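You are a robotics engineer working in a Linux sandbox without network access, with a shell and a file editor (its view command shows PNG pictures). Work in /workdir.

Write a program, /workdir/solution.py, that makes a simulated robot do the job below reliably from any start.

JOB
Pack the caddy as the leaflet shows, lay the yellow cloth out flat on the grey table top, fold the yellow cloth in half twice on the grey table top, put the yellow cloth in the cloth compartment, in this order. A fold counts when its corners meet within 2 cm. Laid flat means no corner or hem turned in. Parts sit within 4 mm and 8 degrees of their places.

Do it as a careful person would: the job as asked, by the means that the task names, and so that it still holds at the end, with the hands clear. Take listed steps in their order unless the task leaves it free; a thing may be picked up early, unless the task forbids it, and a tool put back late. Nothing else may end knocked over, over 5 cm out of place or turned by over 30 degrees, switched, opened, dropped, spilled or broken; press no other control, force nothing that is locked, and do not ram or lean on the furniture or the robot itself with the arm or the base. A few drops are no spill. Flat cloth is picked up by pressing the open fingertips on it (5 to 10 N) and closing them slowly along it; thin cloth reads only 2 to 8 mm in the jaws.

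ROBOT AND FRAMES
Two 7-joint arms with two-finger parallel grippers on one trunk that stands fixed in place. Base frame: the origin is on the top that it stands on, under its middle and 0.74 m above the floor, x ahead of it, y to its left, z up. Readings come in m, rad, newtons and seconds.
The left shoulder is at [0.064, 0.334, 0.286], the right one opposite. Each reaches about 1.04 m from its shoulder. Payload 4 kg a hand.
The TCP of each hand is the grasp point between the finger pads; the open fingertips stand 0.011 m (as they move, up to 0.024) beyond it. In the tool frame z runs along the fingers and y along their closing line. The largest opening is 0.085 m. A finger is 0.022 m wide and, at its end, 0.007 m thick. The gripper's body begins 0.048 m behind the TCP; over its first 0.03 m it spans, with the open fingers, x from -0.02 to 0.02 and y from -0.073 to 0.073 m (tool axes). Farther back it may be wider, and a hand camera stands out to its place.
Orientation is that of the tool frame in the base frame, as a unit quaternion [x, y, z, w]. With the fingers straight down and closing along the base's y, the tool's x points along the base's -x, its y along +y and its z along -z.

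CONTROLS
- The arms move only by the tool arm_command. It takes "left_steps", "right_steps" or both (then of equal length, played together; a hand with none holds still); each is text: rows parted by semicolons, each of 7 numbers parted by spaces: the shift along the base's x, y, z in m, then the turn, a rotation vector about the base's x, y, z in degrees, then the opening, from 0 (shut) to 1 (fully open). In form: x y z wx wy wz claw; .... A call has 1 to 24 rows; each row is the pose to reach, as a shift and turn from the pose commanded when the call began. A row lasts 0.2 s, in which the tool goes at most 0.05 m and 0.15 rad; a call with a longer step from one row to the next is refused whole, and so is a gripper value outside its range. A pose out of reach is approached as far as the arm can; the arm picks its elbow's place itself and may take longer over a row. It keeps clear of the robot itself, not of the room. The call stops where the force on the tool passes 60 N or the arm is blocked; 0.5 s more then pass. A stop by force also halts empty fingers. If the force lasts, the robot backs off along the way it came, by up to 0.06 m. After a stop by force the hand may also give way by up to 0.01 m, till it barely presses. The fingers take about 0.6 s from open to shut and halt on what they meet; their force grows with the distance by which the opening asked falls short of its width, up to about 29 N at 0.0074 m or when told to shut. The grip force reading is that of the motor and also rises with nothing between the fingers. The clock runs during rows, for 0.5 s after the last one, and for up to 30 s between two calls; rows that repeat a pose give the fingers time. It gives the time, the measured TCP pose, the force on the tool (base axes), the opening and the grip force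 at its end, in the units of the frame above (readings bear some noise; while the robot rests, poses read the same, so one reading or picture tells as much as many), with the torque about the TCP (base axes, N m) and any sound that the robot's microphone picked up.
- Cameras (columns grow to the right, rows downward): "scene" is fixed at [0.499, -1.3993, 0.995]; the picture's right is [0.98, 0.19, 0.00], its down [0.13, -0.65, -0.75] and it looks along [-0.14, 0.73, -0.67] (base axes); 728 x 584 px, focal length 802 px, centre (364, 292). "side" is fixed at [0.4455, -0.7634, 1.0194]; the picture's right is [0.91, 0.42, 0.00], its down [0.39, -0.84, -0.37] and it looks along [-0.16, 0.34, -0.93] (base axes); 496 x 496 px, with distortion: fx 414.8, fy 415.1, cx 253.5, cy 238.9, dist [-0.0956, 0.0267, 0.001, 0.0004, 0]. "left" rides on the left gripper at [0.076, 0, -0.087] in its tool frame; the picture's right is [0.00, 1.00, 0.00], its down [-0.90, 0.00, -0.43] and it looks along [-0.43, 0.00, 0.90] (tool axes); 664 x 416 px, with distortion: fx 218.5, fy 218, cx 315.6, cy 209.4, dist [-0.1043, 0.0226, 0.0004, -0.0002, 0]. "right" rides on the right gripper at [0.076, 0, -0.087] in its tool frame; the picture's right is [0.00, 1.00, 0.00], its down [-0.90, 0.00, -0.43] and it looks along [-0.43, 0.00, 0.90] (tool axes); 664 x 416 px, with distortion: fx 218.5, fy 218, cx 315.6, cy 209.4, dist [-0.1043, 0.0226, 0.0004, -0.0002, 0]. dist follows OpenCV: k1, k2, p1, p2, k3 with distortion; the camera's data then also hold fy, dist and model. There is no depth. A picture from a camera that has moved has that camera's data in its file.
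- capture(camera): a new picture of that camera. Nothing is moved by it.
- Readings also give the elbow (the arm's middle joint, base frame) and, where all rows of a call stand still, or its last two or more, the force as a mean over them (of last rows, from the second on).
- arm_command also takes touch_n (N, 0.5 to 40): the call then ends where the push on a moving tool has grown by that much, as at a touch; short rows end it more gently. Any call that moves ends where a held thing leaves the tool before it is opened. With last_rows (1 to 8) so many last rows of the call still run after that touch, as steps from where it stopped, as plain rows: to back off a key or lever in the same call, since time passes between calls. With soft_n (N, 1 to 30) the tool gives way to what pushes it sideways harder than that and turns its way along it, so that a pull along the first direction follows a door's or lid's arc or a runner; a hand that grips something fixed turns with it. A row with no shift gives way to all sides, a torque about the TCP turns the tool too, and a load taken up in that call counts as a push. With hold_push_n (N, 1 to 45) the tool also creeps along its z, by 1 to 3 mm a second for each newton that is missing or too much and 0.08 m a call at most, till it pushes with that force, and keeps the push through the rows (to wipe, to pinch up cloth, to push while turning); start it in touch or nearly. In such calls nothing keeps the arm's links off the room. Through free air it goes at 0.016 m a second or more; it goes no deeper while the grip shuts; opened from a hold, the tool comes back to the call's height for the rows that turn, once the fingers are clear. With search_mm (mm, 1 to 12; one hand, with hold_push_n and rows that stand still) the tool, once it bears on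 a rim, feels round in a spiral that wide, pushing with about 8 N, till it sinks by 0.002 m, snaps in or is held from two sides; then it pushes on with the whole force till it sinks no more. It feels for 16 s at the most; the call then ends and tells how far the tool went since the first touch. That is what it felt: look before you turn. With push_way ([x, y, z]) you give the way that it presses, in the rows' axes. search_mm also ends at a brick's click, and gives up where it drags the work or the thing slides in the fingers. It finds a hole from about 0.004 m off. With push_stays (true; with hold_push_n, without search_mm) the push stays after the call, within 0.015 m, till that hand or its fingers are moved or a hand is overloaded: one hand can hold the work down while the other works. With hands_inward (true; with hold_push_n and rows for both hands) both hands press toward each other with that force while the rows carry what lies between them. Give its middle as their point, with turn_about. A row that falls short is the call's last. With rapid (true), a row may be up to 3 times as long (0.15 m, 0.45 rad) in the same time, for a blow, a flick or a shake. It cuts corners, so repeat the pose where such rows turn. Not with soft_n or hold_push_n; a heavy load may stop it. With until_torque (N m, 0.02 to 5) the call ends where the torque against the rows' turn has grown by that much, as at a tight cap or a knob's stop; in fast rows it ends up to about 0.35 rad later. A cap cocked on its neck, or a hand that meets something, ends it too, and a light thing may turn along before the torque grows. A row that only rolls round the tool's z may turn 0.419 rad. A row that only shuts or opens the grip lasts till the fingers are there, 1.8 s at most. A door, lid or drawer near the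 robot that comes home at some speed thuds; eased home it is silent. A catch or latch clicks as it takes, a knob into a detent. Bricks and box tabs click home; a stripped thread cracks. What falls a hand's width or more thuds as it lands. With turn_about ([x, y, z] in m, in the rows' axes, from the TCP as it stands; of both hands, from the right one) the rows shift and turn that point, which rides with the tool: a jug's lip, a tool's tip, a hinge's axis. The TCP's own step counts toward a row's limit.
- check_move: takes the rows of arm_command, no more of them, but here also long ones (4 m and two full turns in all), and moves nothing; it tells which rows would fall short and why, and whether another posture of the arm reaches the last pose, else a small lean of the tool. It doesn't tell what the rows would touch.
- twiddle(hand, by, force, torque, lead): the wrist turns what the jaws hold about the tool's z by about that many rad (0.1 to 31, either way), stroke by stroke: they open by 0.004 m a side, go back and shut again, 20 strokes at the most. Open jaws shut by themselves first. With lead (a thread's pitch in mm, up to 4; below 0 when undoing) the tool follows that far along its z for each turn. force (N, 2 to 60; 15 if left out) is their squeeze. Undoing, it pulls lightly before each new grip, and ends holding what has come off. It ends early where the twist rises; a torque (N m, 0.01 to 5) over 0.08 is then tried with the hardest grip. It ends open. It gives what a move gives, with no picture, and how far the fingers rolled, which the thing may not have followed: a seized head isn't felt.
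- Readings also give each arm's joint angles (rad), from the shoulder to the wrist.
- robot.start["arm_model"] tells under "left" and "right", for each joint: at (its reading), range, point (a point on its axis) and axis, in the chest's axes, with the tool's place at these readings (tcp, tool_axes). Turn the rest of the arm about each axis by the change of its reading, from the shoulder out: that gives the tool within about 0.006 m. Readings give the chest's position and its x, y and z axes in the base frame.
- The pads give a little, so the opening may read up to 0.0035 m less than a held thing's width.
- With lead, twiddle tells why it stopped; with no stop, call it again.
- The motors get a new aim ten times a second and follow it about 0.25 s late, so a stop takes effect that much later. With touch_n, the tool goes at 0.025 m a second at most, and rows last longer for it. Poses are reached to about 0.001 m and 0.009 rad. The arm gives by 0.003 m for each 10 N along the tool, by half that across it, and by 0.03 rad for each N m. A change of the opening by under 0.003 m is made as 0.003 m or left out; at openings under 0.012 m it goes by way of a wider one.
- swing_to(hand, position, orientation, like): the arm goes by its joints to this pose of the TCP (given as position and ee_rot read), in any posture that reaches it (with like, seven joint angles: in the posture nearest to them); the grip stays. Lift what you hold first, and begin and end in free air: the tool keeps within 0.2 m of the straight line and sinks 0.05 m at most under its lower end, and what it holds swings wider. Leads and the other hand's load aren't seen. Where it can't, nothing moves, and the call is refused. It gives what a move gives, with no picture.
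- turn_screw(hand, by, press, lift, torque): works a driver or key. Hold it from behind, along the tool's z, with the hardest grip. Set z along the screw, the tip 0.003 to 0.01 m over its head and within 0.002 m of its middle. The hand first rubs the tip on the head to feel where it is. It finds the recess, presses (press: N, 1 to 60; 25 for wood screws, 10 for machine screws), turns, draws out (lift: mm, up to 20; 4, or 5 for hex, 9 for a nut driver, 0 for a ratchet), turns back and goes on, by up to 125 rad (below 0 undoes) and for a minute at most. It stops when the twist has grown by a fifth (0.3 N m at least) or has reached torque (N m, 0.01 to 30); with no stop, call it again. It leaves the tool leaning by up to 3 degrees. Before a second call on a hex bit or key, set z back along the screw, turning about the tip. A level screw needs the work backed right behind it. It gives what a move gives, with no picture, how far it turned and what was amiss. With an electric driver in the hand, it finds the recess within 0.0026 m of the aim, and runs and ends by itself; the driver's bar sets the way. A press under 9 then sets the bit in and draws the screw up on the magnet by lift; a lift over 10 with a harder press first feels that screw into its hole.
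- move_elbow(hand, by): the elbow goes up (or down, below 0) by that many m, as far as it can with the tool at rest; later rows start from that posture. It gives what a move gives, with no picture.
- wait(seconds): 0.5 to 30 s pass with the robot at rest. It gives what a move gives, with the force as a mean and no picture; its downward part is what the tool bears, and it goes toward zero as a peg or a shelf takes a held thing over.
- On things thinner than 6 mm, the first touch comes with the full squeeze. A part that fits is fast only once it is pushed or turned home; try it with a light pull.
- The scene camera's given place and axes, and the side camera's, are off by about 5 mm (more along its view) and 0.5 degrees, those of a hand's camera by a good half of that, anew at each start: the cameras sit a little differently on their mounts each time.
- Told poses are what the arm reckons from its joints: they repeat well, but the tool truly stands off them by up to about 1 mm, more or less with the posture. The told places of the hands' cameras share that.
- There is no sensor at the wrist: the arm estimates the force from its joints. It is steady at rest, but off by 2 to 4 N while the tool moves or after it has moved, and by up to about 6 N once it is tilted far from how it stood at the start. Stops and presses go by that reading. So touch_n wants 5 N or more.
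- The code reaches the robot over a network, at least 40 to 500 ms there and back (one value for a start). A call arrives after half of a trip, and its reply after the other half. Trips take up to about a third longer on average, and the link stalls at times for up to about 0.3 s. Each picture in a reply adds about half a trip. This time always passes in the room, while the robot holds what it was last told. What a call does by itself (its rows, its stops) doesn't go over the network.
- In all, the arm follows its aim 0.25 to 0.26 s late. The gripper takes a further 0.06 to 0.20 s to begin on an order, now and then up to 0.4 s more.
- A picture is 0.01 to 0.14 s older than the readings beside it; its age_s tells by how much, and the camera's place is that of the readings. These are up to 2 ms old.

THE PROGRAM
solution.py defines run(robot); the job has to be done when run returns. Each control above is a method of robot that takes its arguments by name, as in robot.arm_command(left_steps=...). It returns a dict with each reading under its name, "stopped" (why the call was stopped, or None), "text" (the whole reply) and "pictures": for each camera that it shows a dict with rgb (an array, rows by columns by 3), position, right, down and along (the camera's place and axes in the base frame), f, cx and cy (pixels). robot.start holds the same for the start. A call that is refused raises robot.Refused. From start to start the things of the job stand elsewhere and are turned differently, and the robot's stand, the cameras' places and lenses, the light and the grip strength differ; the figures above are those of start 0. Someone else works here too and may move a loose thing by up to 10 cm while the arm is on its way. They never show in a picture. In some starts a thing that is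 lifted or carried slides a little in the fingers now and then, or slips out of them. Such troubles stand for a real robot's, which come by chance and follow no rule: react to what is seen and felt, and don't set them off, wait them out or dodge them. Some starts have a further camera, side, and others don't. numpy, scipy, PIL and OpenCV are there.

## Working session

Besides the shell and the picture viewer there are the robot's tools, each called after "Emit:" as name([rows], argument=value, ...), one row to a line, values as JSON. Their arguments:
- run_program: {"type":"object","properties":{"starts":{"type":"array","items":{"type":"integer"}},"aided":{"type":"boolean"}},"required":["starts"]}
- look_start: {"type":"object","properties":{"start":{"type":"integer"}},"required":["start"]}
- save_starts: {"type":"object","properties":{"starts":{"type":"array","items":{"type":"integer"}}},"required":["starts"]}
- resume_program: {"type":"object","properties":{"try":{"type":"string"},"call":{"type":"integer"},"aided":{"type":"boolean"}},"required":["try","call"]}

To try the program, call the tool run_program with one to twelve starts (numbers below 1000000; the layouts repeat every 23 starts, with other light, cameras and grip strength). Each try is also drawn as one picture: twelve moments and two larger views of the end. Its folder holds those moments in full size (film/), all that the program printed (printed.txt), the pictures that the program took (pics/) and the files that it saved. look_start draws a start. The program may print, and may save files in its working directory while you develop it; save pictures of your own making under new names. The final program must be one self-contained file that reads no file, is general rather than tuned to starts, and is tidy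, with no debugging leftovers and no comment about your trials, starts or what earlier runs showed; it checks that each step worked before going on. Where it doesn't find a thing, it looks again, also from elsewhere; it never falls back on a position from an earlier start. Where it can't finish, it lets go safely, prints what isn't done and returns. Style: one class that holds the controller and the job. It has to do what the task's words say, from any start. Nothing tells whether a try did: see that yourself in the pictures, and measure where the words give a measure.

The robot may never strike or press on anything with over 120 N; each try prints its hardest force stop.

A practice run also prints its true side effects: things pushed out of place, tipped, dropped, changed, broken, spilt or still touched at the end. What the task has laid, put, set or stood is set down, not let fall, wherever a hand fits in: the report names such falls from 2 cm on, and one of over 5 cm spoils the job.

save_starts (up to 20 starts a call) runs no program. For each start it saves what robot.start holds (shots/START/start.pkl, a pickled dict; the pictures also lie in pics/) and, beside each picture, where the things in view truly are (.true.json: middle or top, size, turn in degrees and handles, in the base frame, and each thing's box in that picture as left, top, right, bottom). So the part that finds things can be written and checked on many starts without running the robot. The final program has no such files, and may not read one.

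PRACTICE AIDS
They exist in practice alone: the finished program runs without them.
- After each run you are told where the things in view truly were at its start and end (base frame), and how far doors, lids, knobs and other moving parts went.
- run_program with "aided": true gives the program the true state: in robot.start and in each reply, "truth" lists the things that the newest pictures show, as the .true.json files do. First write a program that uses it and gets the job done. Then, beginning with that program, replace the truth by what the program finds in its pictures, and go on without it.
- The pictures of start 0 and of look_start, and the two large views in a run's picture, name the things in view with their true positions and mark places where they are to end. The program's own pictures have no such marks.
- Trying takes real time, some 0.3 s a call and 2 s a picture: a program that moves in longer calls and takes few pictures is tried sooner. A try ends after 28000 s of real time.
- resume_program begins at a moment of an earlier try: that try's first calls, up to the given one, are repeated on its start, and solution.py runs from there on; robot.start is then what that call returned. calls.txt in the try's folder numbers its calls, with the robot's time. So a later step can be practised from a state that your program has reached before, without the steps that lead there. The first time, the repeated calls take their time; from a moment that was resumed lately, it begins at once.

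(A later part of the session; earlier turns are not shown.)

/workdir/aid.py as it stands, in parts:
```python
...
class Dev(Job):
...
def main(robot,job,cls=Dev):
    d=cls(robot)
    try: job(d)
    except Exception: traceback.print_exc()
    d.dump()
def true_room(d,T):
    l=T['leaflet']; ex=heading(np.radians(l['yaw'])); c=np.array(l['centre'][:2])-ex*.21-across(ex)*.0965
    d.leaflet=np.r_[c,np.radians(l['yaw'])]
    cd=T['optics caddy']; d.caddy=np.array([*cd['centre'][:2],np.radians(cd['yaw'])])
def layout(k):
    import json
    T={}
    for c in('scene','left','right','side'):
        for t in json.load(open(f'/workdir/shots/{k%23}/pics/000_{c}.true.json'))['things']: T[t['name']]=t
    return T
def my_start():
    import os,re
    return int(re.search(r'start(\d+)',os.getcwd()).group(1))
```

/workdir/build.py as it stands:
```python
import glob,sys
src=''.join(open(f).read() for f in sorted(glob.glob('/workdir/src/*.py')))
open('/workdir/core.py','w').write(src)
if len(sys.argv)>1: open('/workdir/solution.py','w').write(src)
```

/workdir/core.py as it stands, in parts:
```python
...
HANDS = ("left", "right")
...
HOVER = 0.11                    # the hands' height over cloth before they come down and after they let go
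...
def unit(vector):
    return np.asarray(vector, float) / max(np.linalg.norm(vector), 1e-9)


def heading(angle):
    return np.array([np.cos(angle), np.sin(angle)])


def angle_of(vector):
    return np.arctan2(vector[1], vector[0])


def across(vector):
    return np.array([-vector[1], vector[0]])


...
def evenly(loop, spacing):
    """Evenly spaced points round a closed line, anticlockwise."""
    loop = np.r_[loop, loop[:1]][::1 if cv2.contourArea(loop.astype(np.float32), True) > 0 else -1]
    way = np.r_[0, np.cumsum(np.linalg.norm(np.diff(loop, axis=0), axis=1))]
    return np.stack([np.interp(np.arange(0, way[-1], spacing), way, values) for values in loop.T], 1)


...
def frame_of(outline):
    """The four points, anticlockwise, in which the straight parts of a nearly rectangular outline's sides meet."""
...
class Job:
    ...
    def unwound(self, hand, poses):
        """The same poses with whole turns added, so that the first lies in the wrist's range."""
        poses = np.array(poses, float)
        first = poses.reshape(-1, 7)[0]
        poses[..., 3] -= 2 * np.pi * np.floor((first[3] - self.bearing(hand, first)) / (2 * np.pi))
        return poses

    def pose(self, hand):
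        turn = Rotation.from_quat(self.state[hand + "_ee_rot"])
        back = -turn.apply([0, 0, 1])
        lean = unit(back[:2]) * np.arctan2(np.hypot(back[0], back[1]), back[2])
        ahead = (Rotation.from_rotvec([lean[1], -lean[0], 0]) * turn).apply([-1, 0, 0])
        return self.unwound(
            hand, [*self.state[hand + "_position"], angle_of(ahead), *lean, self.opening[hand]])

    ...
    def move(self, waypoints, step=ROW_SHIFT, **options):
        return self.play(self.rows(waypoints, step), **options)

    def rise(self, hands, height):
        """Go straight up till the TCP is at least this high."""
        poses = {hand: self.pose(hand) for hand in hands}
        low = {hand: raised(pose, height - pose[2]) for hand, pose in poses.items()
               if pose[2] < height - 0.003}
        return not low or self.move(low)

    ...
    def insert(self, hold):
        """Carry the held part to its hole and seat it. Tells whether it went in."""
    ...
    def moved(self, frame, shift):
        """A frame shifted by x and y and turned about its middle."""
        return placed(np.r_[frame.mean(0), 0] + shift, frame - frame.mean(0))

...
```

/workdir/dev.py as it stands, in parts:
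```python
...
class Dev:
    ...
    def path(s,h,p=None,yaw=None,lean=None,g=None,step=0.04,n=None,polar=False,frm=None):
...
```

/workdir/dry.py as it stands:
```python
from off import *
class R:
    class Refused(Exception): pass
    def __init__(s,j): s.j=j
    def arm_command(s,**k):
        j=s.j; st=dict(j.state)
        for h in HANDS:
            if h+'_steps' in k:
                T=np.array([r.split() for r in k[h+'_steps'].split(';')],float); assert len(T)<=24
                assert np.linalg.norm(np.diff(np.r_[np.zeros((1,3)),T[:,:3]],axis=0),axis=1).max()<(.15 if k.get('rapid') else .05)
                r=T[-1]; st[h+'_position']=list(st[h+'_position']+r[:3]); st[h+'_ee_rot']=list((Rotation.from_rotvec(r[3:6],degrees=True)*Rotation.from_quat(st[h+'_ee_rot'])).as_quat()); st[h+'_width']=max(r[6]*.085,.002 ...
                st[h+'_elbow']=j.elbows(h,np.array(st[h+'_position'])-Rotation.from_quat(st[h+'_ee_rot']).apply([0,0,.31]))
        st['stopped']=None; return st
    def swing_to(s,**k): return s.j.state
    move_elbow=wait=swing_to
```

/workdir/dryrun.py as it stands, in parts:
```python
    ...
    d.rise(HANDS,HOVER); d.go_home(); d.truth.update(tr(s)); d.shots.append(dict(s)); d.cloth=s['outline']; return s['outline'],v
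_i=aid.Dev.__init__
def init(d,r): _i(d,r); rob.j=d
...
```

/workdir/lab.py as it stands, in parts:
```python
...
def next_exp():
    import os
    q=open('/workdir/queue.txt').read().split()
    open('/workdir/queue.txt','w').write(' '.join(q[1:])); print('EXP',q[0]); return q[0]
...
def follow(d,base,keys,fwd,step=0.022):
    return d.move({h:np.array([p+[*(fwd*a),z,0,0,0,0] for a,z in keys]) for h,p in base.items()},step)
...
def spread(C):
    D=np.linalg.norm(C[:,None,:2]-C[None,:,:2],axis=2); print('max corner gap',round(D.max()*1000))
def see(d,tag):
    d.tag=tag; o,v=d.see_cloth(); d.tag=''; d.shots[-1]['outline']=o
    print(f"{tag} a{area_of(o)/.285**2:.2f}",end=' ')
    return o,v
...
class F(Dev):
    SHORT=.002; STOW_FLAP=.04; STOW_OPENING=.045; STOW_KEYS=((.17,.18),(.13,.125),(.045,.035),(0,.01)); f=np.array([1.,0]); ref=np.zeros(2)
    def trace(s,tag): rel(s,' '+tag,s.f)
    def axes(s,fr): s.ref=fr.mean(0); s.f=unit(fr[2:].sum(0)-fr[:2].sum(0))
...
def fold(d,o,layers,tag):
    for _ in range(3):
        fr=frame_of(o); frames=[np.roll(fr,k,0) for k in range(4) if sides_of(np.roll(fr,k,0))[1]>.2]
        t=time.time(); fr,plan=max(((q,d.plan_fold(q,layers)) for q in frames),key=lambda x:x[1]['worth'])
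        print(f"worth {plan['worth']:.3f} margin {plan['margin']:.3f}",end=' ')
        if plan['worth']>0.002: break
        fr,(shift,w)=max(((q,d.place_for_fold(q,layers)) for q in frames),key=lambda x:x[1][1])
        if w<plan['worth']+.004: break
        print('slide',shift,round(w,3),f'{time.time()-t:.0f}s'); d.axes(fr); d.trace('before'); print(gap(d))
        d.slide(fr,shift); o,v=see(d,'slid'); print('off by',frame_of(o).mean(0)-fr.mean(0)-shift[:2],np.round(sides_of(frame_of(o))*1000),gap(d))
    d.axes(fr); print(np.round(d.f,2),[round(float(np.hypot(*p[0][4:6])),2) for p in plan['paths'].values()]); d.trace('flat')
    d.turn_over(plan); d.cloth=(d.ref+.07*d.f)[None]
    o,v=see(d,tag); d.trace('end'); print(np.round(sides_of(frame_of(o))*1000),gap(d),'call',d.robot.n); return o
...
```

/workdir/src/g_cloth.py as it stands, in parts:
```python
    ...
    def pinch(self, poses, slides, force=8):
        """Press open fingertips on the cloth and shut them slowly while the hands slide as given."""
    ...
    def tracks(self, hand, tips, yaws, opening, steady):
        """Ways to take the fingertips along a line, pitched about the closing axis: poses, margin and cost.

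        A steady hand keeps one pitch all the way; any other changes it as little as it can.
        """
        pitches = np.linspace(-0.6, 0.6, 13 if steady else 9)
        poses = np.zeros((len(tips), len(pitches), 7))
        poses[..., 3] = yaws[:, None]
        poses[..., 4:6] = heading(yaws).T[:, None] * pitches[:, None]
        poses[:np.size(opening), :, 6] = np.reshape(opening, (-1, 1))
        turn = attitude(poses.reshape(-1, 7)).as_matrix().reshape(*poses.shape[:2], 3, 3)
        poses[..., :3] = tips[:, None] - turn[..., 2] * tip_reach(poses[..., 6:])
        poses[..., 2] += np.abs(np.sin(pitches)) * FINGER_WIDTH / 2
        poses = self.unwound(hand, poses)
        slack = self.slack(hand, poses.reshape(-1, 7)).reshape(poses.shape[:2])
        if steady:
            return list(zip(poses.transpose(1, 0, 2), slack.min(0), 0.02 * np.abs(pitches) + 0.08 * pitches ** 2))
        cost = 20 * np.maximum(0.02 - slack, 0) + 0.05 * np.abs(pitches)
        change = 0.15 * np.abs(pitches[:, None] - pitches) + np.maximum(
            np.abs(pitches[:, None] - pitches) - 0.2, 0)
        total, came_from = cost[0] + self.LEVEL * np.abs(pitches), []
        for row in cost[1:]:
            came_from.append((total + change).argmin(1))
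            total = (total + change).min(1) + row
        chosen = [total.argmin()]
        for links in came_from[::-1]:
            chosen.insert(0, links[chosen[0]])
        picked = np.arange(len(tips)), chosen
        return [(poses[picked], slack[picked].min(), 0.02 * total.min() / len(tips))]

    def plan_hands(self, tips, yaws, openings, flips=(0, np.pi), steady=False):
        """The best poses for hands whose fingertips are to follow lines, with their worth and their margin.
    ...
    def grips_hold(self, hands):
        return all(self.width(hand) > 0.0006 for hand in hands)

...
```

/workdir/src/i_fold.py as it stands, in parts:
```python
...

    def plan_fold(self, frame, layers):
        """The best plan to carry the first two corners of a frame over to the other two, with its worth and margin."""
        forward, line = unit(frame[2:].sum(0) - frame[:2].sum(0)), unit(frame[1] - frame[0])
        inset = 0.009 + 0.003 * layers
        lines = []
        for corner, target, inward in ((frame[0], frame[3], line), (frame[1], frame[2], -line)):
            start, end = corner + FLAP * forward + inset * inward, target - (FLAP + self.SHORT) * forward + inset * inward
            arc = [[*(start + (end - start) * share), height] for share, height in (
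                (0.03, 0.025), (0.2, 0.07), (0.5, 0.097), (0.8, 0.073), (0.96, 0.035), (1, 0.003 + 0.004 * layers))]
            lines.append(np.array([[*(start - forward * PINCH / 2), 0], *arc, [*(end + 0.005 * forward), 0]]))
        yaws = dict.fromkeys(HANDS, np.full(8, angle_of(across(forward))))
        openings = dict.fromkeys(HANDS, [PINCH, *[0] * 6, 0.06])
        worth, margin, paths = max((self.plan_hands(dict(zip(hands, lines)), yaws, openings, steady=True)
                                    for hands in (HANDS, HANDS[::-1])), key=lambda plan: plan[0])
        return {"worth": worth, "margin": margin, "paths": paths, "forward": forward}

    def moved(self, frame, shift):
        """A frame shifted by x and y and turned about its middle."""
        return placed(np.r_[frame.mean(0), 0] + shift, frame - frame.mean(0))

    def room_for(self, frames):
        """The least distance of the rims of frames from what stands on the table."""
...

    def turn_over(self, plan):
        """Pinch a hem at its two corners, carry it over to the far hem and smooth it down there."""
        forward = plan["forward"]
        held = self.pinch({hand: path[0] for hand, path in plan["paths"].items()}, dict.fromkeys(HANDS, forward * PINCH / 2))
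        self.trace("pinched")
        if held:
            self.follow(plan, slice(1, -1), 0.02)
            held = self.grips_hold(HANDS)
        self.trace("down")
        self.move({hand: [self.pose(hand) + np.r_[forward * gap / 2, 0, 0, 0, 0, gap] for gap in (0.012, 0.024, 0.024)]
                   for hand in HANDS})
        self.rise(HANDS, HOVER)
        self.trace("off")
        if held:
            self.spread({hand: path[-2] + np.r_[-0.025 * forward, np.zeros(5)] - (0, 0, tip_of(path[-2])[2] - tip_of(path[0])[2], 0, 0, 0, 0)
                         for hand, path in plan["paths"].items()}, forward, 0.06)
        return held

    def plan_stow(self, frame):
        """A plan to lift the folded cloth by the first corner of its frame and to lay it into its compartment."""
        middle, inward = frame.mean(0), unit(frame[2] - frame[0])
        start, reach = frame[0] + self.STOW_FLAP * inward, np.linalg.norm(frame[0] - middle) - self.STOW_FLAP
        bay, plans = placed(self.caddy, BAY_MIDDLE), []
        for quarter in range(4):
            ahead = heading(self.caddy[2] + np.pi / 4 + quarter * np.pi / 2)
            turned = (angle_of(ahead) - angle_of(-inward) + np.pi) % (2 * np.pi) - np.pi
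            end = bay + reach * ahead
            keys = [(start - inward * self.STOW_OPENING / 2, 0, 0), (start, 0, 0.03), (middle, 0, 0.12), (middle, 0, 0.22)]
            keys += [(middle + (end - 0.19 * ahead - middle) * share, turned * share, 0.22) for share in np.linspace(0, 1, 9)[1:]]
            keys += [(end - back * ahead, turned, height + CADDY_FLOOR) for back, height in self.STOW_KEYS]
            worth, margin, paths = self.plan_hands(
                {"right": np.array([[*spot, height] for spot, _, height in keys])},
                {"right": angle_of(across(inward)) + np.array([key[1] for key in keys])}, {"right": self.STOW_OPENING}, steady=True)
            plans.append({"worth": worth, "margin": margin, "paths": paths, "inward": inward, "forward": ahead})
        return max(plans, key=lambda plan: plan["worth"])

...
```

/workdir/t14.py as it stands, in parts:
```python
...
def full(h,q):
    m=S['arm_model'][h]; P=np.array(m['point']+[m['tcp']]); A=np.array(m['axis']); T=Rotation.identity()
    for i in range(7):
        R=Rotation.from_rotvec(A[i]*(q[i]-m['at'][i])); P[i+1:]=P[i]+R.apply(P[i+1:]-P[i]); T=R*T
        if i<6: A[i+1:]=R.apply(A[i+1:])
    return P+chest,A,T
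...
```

```bash
cd /workdir && python3 - <<'E'
s=open('src/g_cloth.py').read()
s=s.replace("""        poses = self.unwound(hand, poses)
        slack =""","""        if steady:      # it is the fingertips' lowest corner that is to follow the line
            poses[..., :2] -= heading(yaws).T[:, None] * np.clip(0.04 * pitches, -0.008, 0.008)[:, None]
        poses = self.unwound(hand, poses)
        slack =""")
open('src/g_cloth.py','w').write(s)
s=open('src/i_fold.py').read()
a=s.index("    def plan_fold"); b=s.index("    def moved")
s=s[:a]+'''    def plan_fold(self, frame, layers):
        """The best plan to carry the first two corners of a frame over to the other two, with its worth and margin.

        Its poses are the pinch, the arc, and the beginning and the end of the stroke that smooths the hem.
        """
        forward, line = unit(frame[2:].sum(0) - frame[:2].sum(0)), unit(frame[1] - frame[0])
        FLAP, PINCH, inset = self.FLAP[layers - 1], self.PINCH[layers - 1], self.INSET[layers - 1]
        lines = []
        for corner, target, inward in ((frame[0], frame[3], line), (frame[1], frame[2], -line)):
            start, end = corner + FLAP * forward + inset * inward, target - (FLAP + self.SHORT) * forward + inset * inward
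            arc = [[*(start + (end - start) * share), height * (0.14 - FLAP)] for share, height in (
                (0.03, 0.22), (0.2, 0.6), (0.5, 0.85), (0.8, 0.63), (0.96, 0.3))]
            lines.append(np.array([[*(start - forward * PINCH / 2), 0], *arc, [*end, 0.004 + 0.004 * layers],
                                   [*(end - FLAP * forward), 0], [*(end + (self.WIPE / 2 - FLAP) * forward), 0]]))
        yaws = dict.fromkeys(HANDS, np.full(9, angle_of(across(forward))))
        openings = dict.fromkeys(HANDS, [PINCH, *[0] * 7, self.WIPE])
        worth, margin, paths = max((self.plan_hands(dict(zip(hands, lines)), yaws, openings, steady=True)
                                    for hands in (HANDS, HANDS[::-1])), key=lambda plan: plan[0])
        return {"worth": worth, "margin": margin, "paths": paths, "forward": forward}

'''+s[b:]
a=s.index("    def turn_over"); b=s.index("    def plan_stow")
s=s[:a]+'''    def turn_over(self, plan):
        """Pinch a hem at its two corners, carry it over to the far hem and smooth it down there."""
        forward = plan["forward"]
        held = self.pinch({hand: path[0] - np.r_[0, 0, 0, 0, self.ROLL * forward, 0] for hand, path in plan["paths"].items()},
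                          dict.fromkeys(HANDS, forward * plan["paths"]["left"][0][6] / 2))
        self.trace("pinched")
        if held:
            self.follow(plan, slice(1, -2), 0.02)
            held = self.grips_hold(HANDS)
        self.trace("down")
        self.move({hand: [self.pose(hand) + np.r_[forward * gap / 2, 0, 0, 0, 0, gap] for gap in (0.012, 0.024, 0.024)]
                   for hand in HANDS})
        self.rise(HANDS, HOVER)
        self.trace("off")
        if held:
            self.spread({hand: path[-2] for hand, path in plan["paths"].items()}, forward, self.WIPE)
        return held

'''+s[b:]
open('src/i_fold.py','w').write(s)
s=open('lab.py').read()
s=s.replace("    SHORT=.002;","    FLAP=(.025,.025); PINCH=(.034,.034); INSET=(.012,.015); WIPE=.06; ROLL=0; ROT=0\n    SHORT=.002;")
s=s.replace("if plan['worth']>0.002: break","if plan['worth']>0.008: break").replace("if w<plan['worth']+.004: break","if w<plan['worth']+.002: break")
open('lab.py','w').write(s)
E
python3 build.py; cat > solution.py <<'E'
import sys; sys.path.insert(0,'/workdir')
from lab import *
V=dict(A=dict(FLAP=(.041,.041),WIPE=.085),B=dict(),C=dict(INSET=(.022,.024)),D=dict(FLAP=(.02,.03),PINCH=(.03,.04),ROLL=.04))
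def job(d):
    true_room(d,layout(my_start())); d.cloth=np.array([[.23,-.02]]); vars(d).update(V[next_exp()])
    o,v=see(d,'S0')
    o=fold(d,o,1,'S1'); o=fold(d,o,2,'S2')
def run(robot): main(robot,job,F)
E
echo D > queue.txt; SKIP=1 python3 dryrun.py 1 041/1:6 R:.281,.281,-3 R:.281,.281,0 R:.281,.143,-3 R:.143,.281,-3 R:.143,.281,-3 R:.143,.143,-3 | cut -c1-70 | grep -v "^ "; echo A B C D > queue.txt
```

```text
EXP D
S0 a0.97 worth -0.008 margin 0.008 slide [ 0.05   -0.06   -0.0976] 0.0
[58, 98, 122, 129, 147, 225]
slid a0.97 off by [-0.05  0.06] [281. 281. 281. 281.] [58, 98, 122, 12
worth -0.006 margin 0.013 slide [ 0.05 -0.06 -0.15] 0.009 2s
[58, 98, 122, 129, 147, 225]
slid a0.49 off by [-0.05  0.06] [281. 143. 281. 143.] [58, 98, 122, 12
worth -0.123 margin -0.040 slide [-0.     -0.05   -1.4434] -0.0 3s
[58, 98, 122, 129, 147, 225]
slid a0.49 off by [0.   0.05] [143. 281. 143. 281.] [58, 98, 122, 129,
[ 1.   -0.05] [0.0, 0.1]
S1 a0.49  end [[-103, -153, 1], [-7, -172, 1], [122, -160, 1], [-8, -2
[143. 281. 143. 281.] [58, 98, 122, 129, 147, 225] call 42
worth -0.009 margin 0.009 slide [-0.     -0.03   -0.0226] -0.003 3s
[58, 98, 122, 129, 147, 225]
slid a0.25 off by [0.   0.03] [143. 143. 143. 143.] [58, 98, 122, 129,Traceback (most recent call last):
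  File "/workdir/aid.py", line 40, in main
    try: job(d)
         ~~~^^^
  File "/workdir/solution.py", line 7, in job
    o=fold(d,o,1,'S1'); o=fold(d,o,2,'S2')
                          ~~~~^^^^^^^^^^^^
  File "/workdir/lab.py", line 113, in fold
    t=time.time(); fr,plan=max(((q,d.plan_fold(q,layers)) for q in frames),key=lambda x:x[1]['worth'])
                           ~~~^^^^^^^^^^^^^^^^^^^^^^^^^^^^^^^^^^^^^^^^^^^^^^^^^^^^^^^^^^^^^^^^^^^^^^^^
ValueError: max() iterable argument is empty
```

```bash
cd /workdir && python3 - <<'E'
s=open('dryrun.py').read()
s=s.replace("_i=aid.Dev.__init__","""if os.environ.get('SIM'):
    FR=[frame_of(ST[-1]['outline'])]
    it=({**ST[-1],'outline':evenly(FR[0],.002)} for _ in itertools.count())
    _s,_t=core.Job.slide,core.Job.turn_over
    def slide(d,fr,sh): r=_s(d,fr,sh); FR[0]=d.moved(fr,sh); return r
    def turn_over(d,plan):
        r=_t(d,plan); q=FR[0]; f=plan['forward']; t=(q-q.mean(0))@f; FR[0]=q-np.outer(np.minimum(t,0),f); return r
    core.Job.slide,core.Job.turn_over=slide,turn_over
_i=aid.Dev.__init__""")
open('dryrun.py','w').write(s)
s=open('lab.py').read()
s=s.replace("if plan['worth']>0.008: break","if plan['worth']>0.008 or _==2: break")
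open('lab.py','w').write(s)
E
echo D > queue.txt; SIM=1 python3 dryrun.py 1 041/1:6 R:.281,.281,-3 | cut -c1-70 | grep -v "^ \|^.58"; echo A B C D > queue.txt
```

```text
EXP D
S0 a0.97 worth -0.008 margin 0.008 slide [ 0.05   -0.06   -0.0976] 0.0
slid a0.97 off by [ 0. -0.] [281. 281. 281. 281.] [58, 98, 122, 129, 1
worth 0.010 margin 0.027 [0.15 0.99] [0.1, 0.0]
S1 a0.49  end [[-110, 146, 1], [-120, 49, 1], [-95, -78, 1], [-178, 44
[281. 141. 281. 141.] [58, 98, 122, 129, 147, 225] call 34
worth -0.107 margin -0.033 slide [-0.0005  0.0005  1.1208] -0.004 5s
slid a0.49 off by [-0. -0.] [141. 281. 140. 281.] [58, 98, 122, 129, 1
worth -0.003 margin 0.009 [0.56 0.83] [0.2, 0.1]
S2 a0.24  end [[-226, 52, 1], [-192, -39, 1], [-115, -143, 1], [-242, 
[141. 140. 141. 140.] [58, 98, 122, 129, 147, 225] call 66
```

Emit:
resume_program(try="012_start1", call=65, aided=true)

```text
start 1: the program ran to its end; ended at 262 s after 76 calls; force stops 0; side effects: none; picture: runs/058_start1/film.png
truly, at the start (base frame, m): optics caddy middle [0.478, -0.413, 0.014], turned -44.0 degrees; air blower middle [0.458, -0.642, 0.049], turned -95.0 degrees; lens cleaner bottle middle [0.391, -0.681, 0.044], turned -72.0 degrees; swab tube middle [0.394, -0.546, 0.04], turned 126.0 degrees; lens brush middle [0.202, -0.426, 0.037], turned -111.0 degrees; magnifying loupe middle [0.222, -0.365, 0.022], turned 23.0 degrees; blue cover glass pot middle [0.315, -0.522, 0.018], turned 127.0 degrees; orange cover glass pot middle [0.558, -0.744, 0.018], turned -14.0 degrees; yellow cloth middle [0.204, -0.168, 0.019], its own corners [[0.109, -0.147, 0.001], [0.204, -0.171, 0.001], [0.333, -0.166, 0.001], [0.2, -0.229, 0.001]], 21% lying open; grey table top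 top [0.354, -0.212, 0.0], turned -45.0 degrees; cloth compartment top [0.433, -0.37, 0.006], turned -44.0 degrees; leaflet middle [0.634, -0.201, 0.133], turned -47.0 degrees
truly, at the end (base frame, m): optics caddy middle [0.478, -0.413, 0.014], turned -44.0 degrees; air blower middle [0.458, -0.642, 0.049], turned -95.0 degrees; lens cleaner bottle middle [0.391, -0.681, 0.044], turned -72.0 degrees; swab tube middle [0.394, -0.546, 0.04], turned 126.0 degrees; lens brush middle [0.202, -0.426, 0.037], turned -111.0 degrees; magnifying loupe middle [0.222, -0.365, 0.022], turned 23.0 degrees; blue cover glass pot middle [0.315, -0.522, 0.018], turned 127.0 degrees; orange cover glass pot middle [0.558, -0.744, 0.018], turned -14.0 degrees; yellow cloth middle [0.334, 0.098, 0.004], its own corners [[0.325, 0.2, 0.006], [0.327, 0.067, 0.006], [0.316, 0.187, 0.003], [0.315, 0.184, 0.003]], 27% lying open; grey table top top [0.354, -0.212, 0.0], turned -45.0 degrees; cloth compartment top [0.433, -0.37, 0.006], turned -44.0 degrees
EXP A
S0 a0.97 worth 0.008 margin 0.019 slide [ 0.03  -0.02  -0.075] 0.012 4s
 before [[-141, 138, 6], [142, 130, 1], [144, -136, 3], [-140, -144, 4]] tips  [40.0, 85.2]
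[266, 282, 283, 284, 393, 395]
slid a0.95 off by [-0.005  0.003] [285. 284. 269. 276.] [261, 277, 284, 285, 388, 394]
worth 0.011 margin 0.030 [0.1  0.99] [0.1, 0.0]
 flat [[-139, 139, 6], [137, 128, 1], [146, -133, 3], [-138, -145, 4]] tips  [85.2, 85.2]
 pinched [[-112, 139, 1], [138, 128, 1], [142, -143, 5], [-112, -145, 1]] tips [[-99, 135, 3], [-98, -131, 2]] [2.4, 1.9]
 down [[77, 131, 8], [139, 128, 1], [143, -143, 5], [88, -136, 3]] tips [[91, 126, 10], [102, -122, 7]] [2.4, 1.9]
 off [[76, 136, 9], [140, 129, 1], [144, -143, 5], [89, -138, 9]] tips [[104, 126, 87], [114, -122, 88]] [23.6, 24.0]
S1 a0.51  end [[159, 129, 18], [170, 129, 1], [142, -151, 5], [142, -143, 6]] tips  [85.2, 85.2]
[290. 141. 289. 143.] [8, 20, 273, 274, 281, 282] call 38
worth -0.069 margin -0.019 slide [ 0.003 -0.002  1.158] -0.004 8s
 before [[137, -59, 18], [138, -70, 1], [-143, -64, 5], [-135, -64, 6]] tips  [85.2, 85.2]
[8, 20, 273, 274, 281, 282]
slid a0.50 off by [0.004 0.001] [142. 288. 142. 289.] [9, 22, 274, 274, 282, 283]
worth -0.003 margin 0.008 [0.61 0.8 ] [0.2, 0.1]
 flat [[-142, 57, 18], [-141, 71, 1], [140, 65, 5], [132, 64, 10]] tips  [85.2, 85.2]
 pinched [[-107, 57, 3], [-136, 66, 1], [136, 62, 5], [128, 61, 7]] tips [[-105, -52, 3], [-103, 46, 6]] [1.9, 6.7]
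 down [[102, 58, 11], [10, 5, 15], [137, 62, 5], [133, 60, 11]] tips [[101, -52, 14], [103, 49, 14]] [1.9, 1.6]
 off [[97, 58, 21], [10, 5, 15], [137, 62, 5], [133, 59, 11]] tips [[114, -51, 87], [114, 48, 88]] [24.0, 23.6]
S2 a0.27  end [[151, 64, 6], [46, -18, 6], [135, 63, 3], [132, 62, 3]] tips  [85.2, 85.2]
[149. 151. 137. 154.] [3, 16, 19, 118, 121, 133] call 75
```

Emit:
resume_program(try="012_start1", call=65, aided=true)

```text
start 1: the program ran to its end; ended at 235 s after 70 calls; force stops 0; side effects: none; picture: runs/059_start1/film.png
truly, at the start (base frame, m): optics caddy middle [0.478, -0.413, 0.014], turned -44.0 degrees; air blower middle [0.458, -0.642, 0.049], turned -95.0 degrees; lens cleaner bottle middle [0.391, -0.681, 0.044], turned -72.0 degrees; swab tube middle [0.394, -0.546, 0.04], turned 126.0 degrees; lens brush middle [0.202, -0.426, 0.037], turned -111.0 degrees; magnifying loupe middle [0.222, -0.365, 0.022], turned 23.0 degrees; blue cover glass pot middle [0.315, -0.522, 0.018], turned 127.0 degrees; orange cover glass pot middle [0.558, -0.744, 0.018], turned -14.0 degrees; yellow cloth middle [0.204, -0.168, 0.019], its own corners [[0.109, -0.147, 0.001], [0.204, -0.171, 0.001], [0.333, -0.166, 0.001], [0.2, -0.229, 0.001]], 21% lying open; grey table top top [0.354, -0.212, 0.0], turned -45.0 degrees; cloth compartment top [0.433, -0.37, 0.006], turned -44.0 degrees; leaflet middle [0.634, -0.201, 0.133], turned -47.0 degrees
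truly, at the end (base frame, m): optics caddy middle [0.478, -0.413, 0.014], turned -44.0 degrees; air blower middle [0.458, -0.642, 0.049], turned -95.0 degrees; lens cleaner bottle middle [0.391, -0.681, 0.044], turned -72.0 degrees; swab tube middle [0.394, -0.546, 0.04], turned 126.0 degrees; lens brush middle [0.202, -0.426, 0.037], turned -111.0 degrees; magnifying loupe middle [0.222, -0.365, 0.022], turned 23.0 degrees; blue cover glass pot middle [0.315, -0.522, 0.018], turned 127.0 degrees; orange cover glass pot middle [0.558, -0.744, 0.018], turned -14.0 degrees; yellow cloth middle [0.227, -0.199, 0.003], its own corners [[0.264, -0.294, 0.004], [0.261, -0.293, 0.007], [0.268, -0.298, 0.013], [0.214, -0.121, 0.018]], 27% lying open; grey table top top [0.354, -0.212, 0.0], turned -45.0 degrees; cloth compartment top [0.433, -0.37, 0.006], turned -44.0 degrees
EXP B
S0 a0.97 worth 0.003 margin 0.007 slide [ 0.03  -0.031 -0.129] 0.01 3s
 before [[141, -138, 6], [-142, -130, 1], [-144, 136, 3], [140, 144, 4]] tips  [40.0, 85.2]
[266, 282, 283, 284, 393, 395]
slid a0.96 off by [-0.004  0.004] [287. 283. 270. 276.] [261, 279, 284, 285, 388, 395]
worth 0.010 margin 0.026 [-0.16 -0.99] [0.0, 0.1]
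 flat [[140, -139, 6], [-138, -128, 1], [-146, 133, 3], [138, 146, 4]] tips  [85.2, 85.2]
 pinched [[141, -138, 5], [-110, -131, 1], [-119, 136, 6], [135, 148, 4]] tips [[-109, -128, 3], [-119, 122, 2]] [1.9, 1.6]
 down [[147, -137, 6], [113, -137, 8], [113, 144, 12], [141, 141, 6]] tips [[114, -135, 10], [112, 131, 7]] [1.9, 1.6]
 off [[149, -136, 5], [124, -129, 25], [150, 139, 7], [140, 144, 5]] tips [[126, -135, 87], [124, 131, 87]] [24.0, 23.6]
S1 a0.50  end [[145, -138, 4], [137, -137, 19], [149, 139, 1], [138, 146, 3]] tips  [60.4, 84.8]
[284. 140. 289. 143.] [14, 17, 276, 277, 283, 284] call 38
worth -0.159 margin -0.046 slide [-0.003 -0.001  1.438] -0.004 4s
 before [[136, 73, 4], [134, 65, 19], [-141, 73, 1], [-148, 62, 3]] tips  [60.4, 84.8]
[14, 17, 276, 277, 283, 284]
slid a0.50 off by [-0.003  0.002] [142. 283. 142. 288.] [13, 17, 276, 278, 282, 284]
worth -0.003 margin 0.009 [-0.34 -0.94] [0.2, 0.1]
 flat [[140, 75, 4], [137, 67, 19], [-138, 78, 1], [-145, 67, 3]] tips  [85.2, 84.8]
 pinched [[140, 75, 4], [137, 67, 18], [-129, 69, 16], [-136, 66, 6]] tips [[-119, -51, 2], [-117, 47, 5]] [1.9, 1.6]
 down [[145, 73, 4], [145, 70, 10], [110, 76, 26], [-3, -32, 16]] tips [[118, -52, 14], [114, 48, 15]] [1.9, 1.6]
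 off [[146, 72, 4], [146, 69, 10], [149, 73, 17], [0, -34, 17]] tips [[130, -53, 86], [126, 48, 86]] [23.6, 23.6]
S2 a0.26  end [[150, 73, 4], [150, 70, 7], [153, 78, 13], [5, -33, 18]] tips  [60.4, 85.2]
[147. 148. 145. 145.] [4, 10, 11, 179, 181, 185] call 70
```

Emit:
resume_program(try="012_start1", call=65, aided=true)

```text
start 1: the program ran to its end; ended at 234 s after 67 calls; force stops 0; side effects: none; picture: runs/060_start1/film.png
truly, at the start (base frame, m): optics caddy middle [0.478, -0.413, 0.014], turned -44.0 degrees; air blower middle [0.458, -0.642, 0.049], turned -95.0 degrees; lens cleaner bottle middle [0.391, -0.681, 0.044], turned -72.0 degrees; swab tube middle [0.394, -0.546, 0.04], turned 126.0 degrees; lens brush middle [0.202, -0.426, 0.037], turned -111.0 degrees; magnifying loupe middle [0.222, -0.365, 0.022], turned 23.0 degrees; blue cover glass pot middle [0.315, -0.522, 0.018], turned 127.0 degrees; orange cover glass pot middle [0.558, -0.744, 0.018], turned -14.0 degrees; yellow cloth middle [0.204, -0.168, 0.019], its own corners [[0.109, -0.147, 0.001], [0.204, -0.171, 0.001], [0.333, -0.166, 0.001], [0.2, -0.229, 0.001]], 21% lying open; grey table top top [0.354, -0.212, 0.0], turned -45.0 degrees; cloth compartment top [0.433, -0.37, 0.006], turned -44.0 degrees; leaflet middle [0.634, -0.201, 0.133], turned -47.0 degrees
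truly, at the end (base frame, m): optics caddy middle [0.478, -0.413, 0.014], turned -44.0 degrees; air blower middle [0.458, -0.642, 0.049], turned -95.0 degrees; lens cleaner bottle middle [0.391, -0.681, 0.044], turned -72.0 degrees; swab tube middle [0.394, -0.546, 0.04], turned 126.0 degrees; lens brush middle [0.202, -0.426, 0.037], turned -111.0 degrees; magnifying loupe middle [0.222, -0.365, 0.022], turned 23.0 degrees; blue cover glass pot middle [0.315, -0.522, 0.018], turned 127.0 degrees; orange cover glass pot middle [0.558, -0.744, 0.018], turned -14.0 degrees; yellow cloth middle [0.258, -0.012, 0.006], its own corners [[0.33, 0.022, 0.01], [0.335, 0.056, 0.007], [0.342, 0.029, 0.001], [0.316, 0.041, 0.001]], 28% lying open; grey table top top [0.354, -0.212, 0.0], turned -45.0 degrees; cloth compartment top [0.433, -0.37, 0.006], turned -44.0 degrees
EXP C
S0 a0.97 worth 0.005 margin 0.010 slide [ 0.01  -0.041  0.021] 0.011 4s
 before [[141, -138, 6], [-142, -130, 1], [-144, 136, 3], [140, 144, 4]] tips  [40.0, 85.2]
[266, 282, 283, 284, 393, 395]
slid a0.97 off by [-0.001  0.005] [286. 281. 276. 279.] [268, 283, 283, 285, 390, 401]
worth 0.010 margin 0.026 [-0.05 -1.  ] [0.0, 0.1]
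 flat [[144, -138, 5], [-138, -130, 1], [-147, 138, 4], [136, 147, 4]] tips  [85.2, 85.2]
 pinched [[144, -133, 5], [-110, -133, 1], [-121, 137, 5], [129, 152, 4]] tips [[-109, -122, 3], [-120, 116, 2]] [1.9, 1.6]
 down [[147, -132, 6], [117, -134, 7], [102, 134, 5], [130, 152, 5]] tips [[118, -124, 10], [109, 121, 6]] [1.9, 1.6]
 off [[147, -133, 4], [126, -129, 23], [155, 135, 9], [131, 152, 3]] tips [[129, -124, 86], [121, 121, 87]] [24.0, 23.6]
S1 a0.51  end [[143, -133, 4], [141, -135, 12], [155, 138, 1], [128, 151, 4]] tips  [60.7, 85.2]
[287. 151. 289. 138.] [8, 30, 271, 273, 285, 287] call 35
worth -0.153 margin -0.040 slide [0.004 0.041 1.569] -0.014 6s
 before [[-133, -70, 4], [-135, -68, 12], [138, -77, 1], [152, -50, 4]] tips  [60.7, 85.2]
[8, 30, 271, 273, 285, 287]
slid a0.51 off by [-0.004  0.004] [140. 288. 150. 287.] [10, 29, 273, 275, 286, 288]
worth -0.011 margin 0.005 [0.09 1.  ] [0.1, 0.3]
 flat [[-137, -74, 4], [-140, -71, 13], [135, -79, 1], [148, -53, 4]] tips  [85.2, 85.2]
 pinched [[-130, -69, 9], [-127, -61, 5], [132, -80, 1], [145, -54, 4]] tips [[-121, 41, 3], [-117, -36, 6]] [1.6, 1.6]
 down [[84, -53, 6], [109, -62, 10], [134, -81, 1], [145, -54, 3]] tips [[115, 46, 13], [119, -40, 14]] [1.6, 1.6]
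 off [[85, -51, 6], [106, -55, 15], [135, -80, 2], [146, -54, 3]] tips [[127, 47, 86], [131, -43, 88]] [23.6, 24.4]
S2 a0.27  end [[126, -73, 10], [160, -75, 7], [134, -84, 1], [143, -57, 1]] tips  [60.7, 84.8]
[148. 152. 152. 146.] [17, 25, 25, 29, 29, 34] call 67
```

Emit:
resume_program(try="012_start1", call=65, aided=true)

```text
start 1: the program ran to its end; ended at 239 s after 71 calls; force stops 0; side effects: none; picture: runs/061_start1/film.png
truly, at the start (base frame, m): optics caddy middle [0.478, -0.413, 0.014], turned -44.0 degrees; air blower middle [0.458, -0.642, 0.049], turned -95.0 degrees; lens cleaner bottle middle [0.391, -0.681, 0.044], turned -72.0 degrees; swab tube middle [0.394, -0.546, 0.04], turned 126.0 degrees; lens brush middle [0.202, -0.426, 0.037], turned -111.0 degrees; magnifying loupe middle [0.222, -0.365, 0.022], turned 23.0 degrees; blue cover glass pot middle [0.315, -0.522, 0.018], turned 127.0 degrees; orange cover glass pot middle [0.558, -0.744, 0.018], turned -14.0 degrees; yellow cloth middle [0.204, -0.168, 0.019], its own corners [[0.109, -0.147, 0.001], [0.204, -0.171, 0.001], [0.333, -0.166, 0.001], [0.2, -0.229, 0.001]], 21% lying open; grey table top top [0.354, -0.212, 0.0], turned -45.0 degrees; cloth compartment top [0.433, -0.37, 0.006], turned -44.0 degrees; leaflet middle [0.634, -0.201, 0.133], turned -47.0 degrees
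truly, at the end (base frame, m): optics caddy middle [0.478, -0.413, 0.014], turned -44.0 degrees; air blower middle [0.458, -0.642, 0.049], turned -95.0 degrees; lens cleaner bottle middle [0.391, -0.681, 0.044], turned -72.0 degrees; swab tube middle [0.394, -0.546, 0.04], turned 126.0 degrees; lens brush middle [0.202, -0.426, 0.037], turned -111.0 degrees; magnifying loupe middle [0.222, -0.365, 0.022], turned 23.0 degrees; blue cover glass pot middle [0.315, -0.522, 0.018], turned 127.0 degrees; orange cover glass pot middle [0.558, -0.744, 0.018], turned -14.0 degrees; yellow cloth middle [0.229, -0.204, 0.004], its own corners [[0.274, -0.288, 0.004], [0.231, -0.241, 0.002], [0.281, -0.283, 0.01], [0.277, -0.284, 0.01]], 26% lying open; grey table top top [0.354, -0.212, 0.0], turned -45.0 degrees; cloth compartment top [0.433, -0.37, 0.006], turned -44.0 degrees
EXP D
S0 a0.97 worth -0.000 margin 0.009 slide [ 0.03  -0.031  0.02 ] 0.009 3s
 before [[141, -138, 6], [-142, -130, 1], [-144, 136, 3], [140, 144, 4]] tips  [40.0, 85.2]
[266, 282, 283, 284, 393, 395]
slid a0.96 off by [-0.004  0.004] [285. 284. 270. 277.] [262, 279, 284, 285, 389, 396]
worth 0.009 margin 0.015 [-0.03 -1.  ] [0.0, 0.0]
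 flat [[141, -139, 6], [-138, -128, 1], [-146, 134, 3], [139, 145, 4]] tips  [85.2, 85.2]
 pinched [[143, -138, 6], [-117, -126, 0], [-124, 126, 12], [136, 147, 4]] tips [[-114, -122, 2], [-124, 123, 2]] [1.6, 1.6]
 down [[151, -137, 6], [92, -114, 3], [117, 140, 18], [131, 146, 6]] tips [[120, -130, 8], [116, 129, 8]] [0.8, 1.6]
 off [[151, -138, 6], [97, -114, 21], [139, 129, 1], [133, 145, 3]] tips [[132, -130, 86], [128, 130, 87]] [24.0, 24.4]
S1 a0.50  end [[151, -136, 5], [90, -113, 14], [141, 128, 1], [131, 145, 4]] tips  [60.4, 85.2]
[147. 278. 139. 295.] [20, 66, 247, 261, 264, 281] call 37
worth -0.130 margin -0.032 slide [-0.009 -0.004  1.273] -0.004 5s
 before [[134, 75, 5], [109, 15, 14], [-130, 77, 1], [-147, 67, 4]] tips  [60.4, 85.2]
[20, 66, 247, 261, 264, 281]
slid a0.51 off by [-0.     0.002] [146. 280. 141. 294.] [20, 65, 248, 262, 266, 283]
worth -0.003 margin 0.010 [-0.33 -0.95] [0.2, 0.1]
 flat [[139, 77, 5], [112, 18, 14], [-128, 79, 1], [-144, 69, 3]] tips  [85.2, 85.2]
 pinched [[136, 78, 5], [109, 19, 14], [-111, 68, 11], [-112, 60, 10]] tips [[-114, -49, 3], [-111, 45, 5]] [2.4, 1.9]
 down [[136, 79, 4], [108, 19, 3], [121, 62, 13], [107, 62, 19]] tips [[117, -50, 13], [106, 47, 14]] [2.4, 1.9]
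 off [[134, 81, 5], [108, 21, 2], [122, 84, 13], [120, 67, 21]] tips [[131, -54, 87], [117, 51, 87]] [24.4, 24.0]
S2 a0.26  end [[143, 75, 4], [113, 19, 2], [136, 80, 10], [139, 77, 10]] tips  [60.4, 85.2]
[148. 142. 145. 145.] [4, 8, 10, 63, 64, 66] call 71
```

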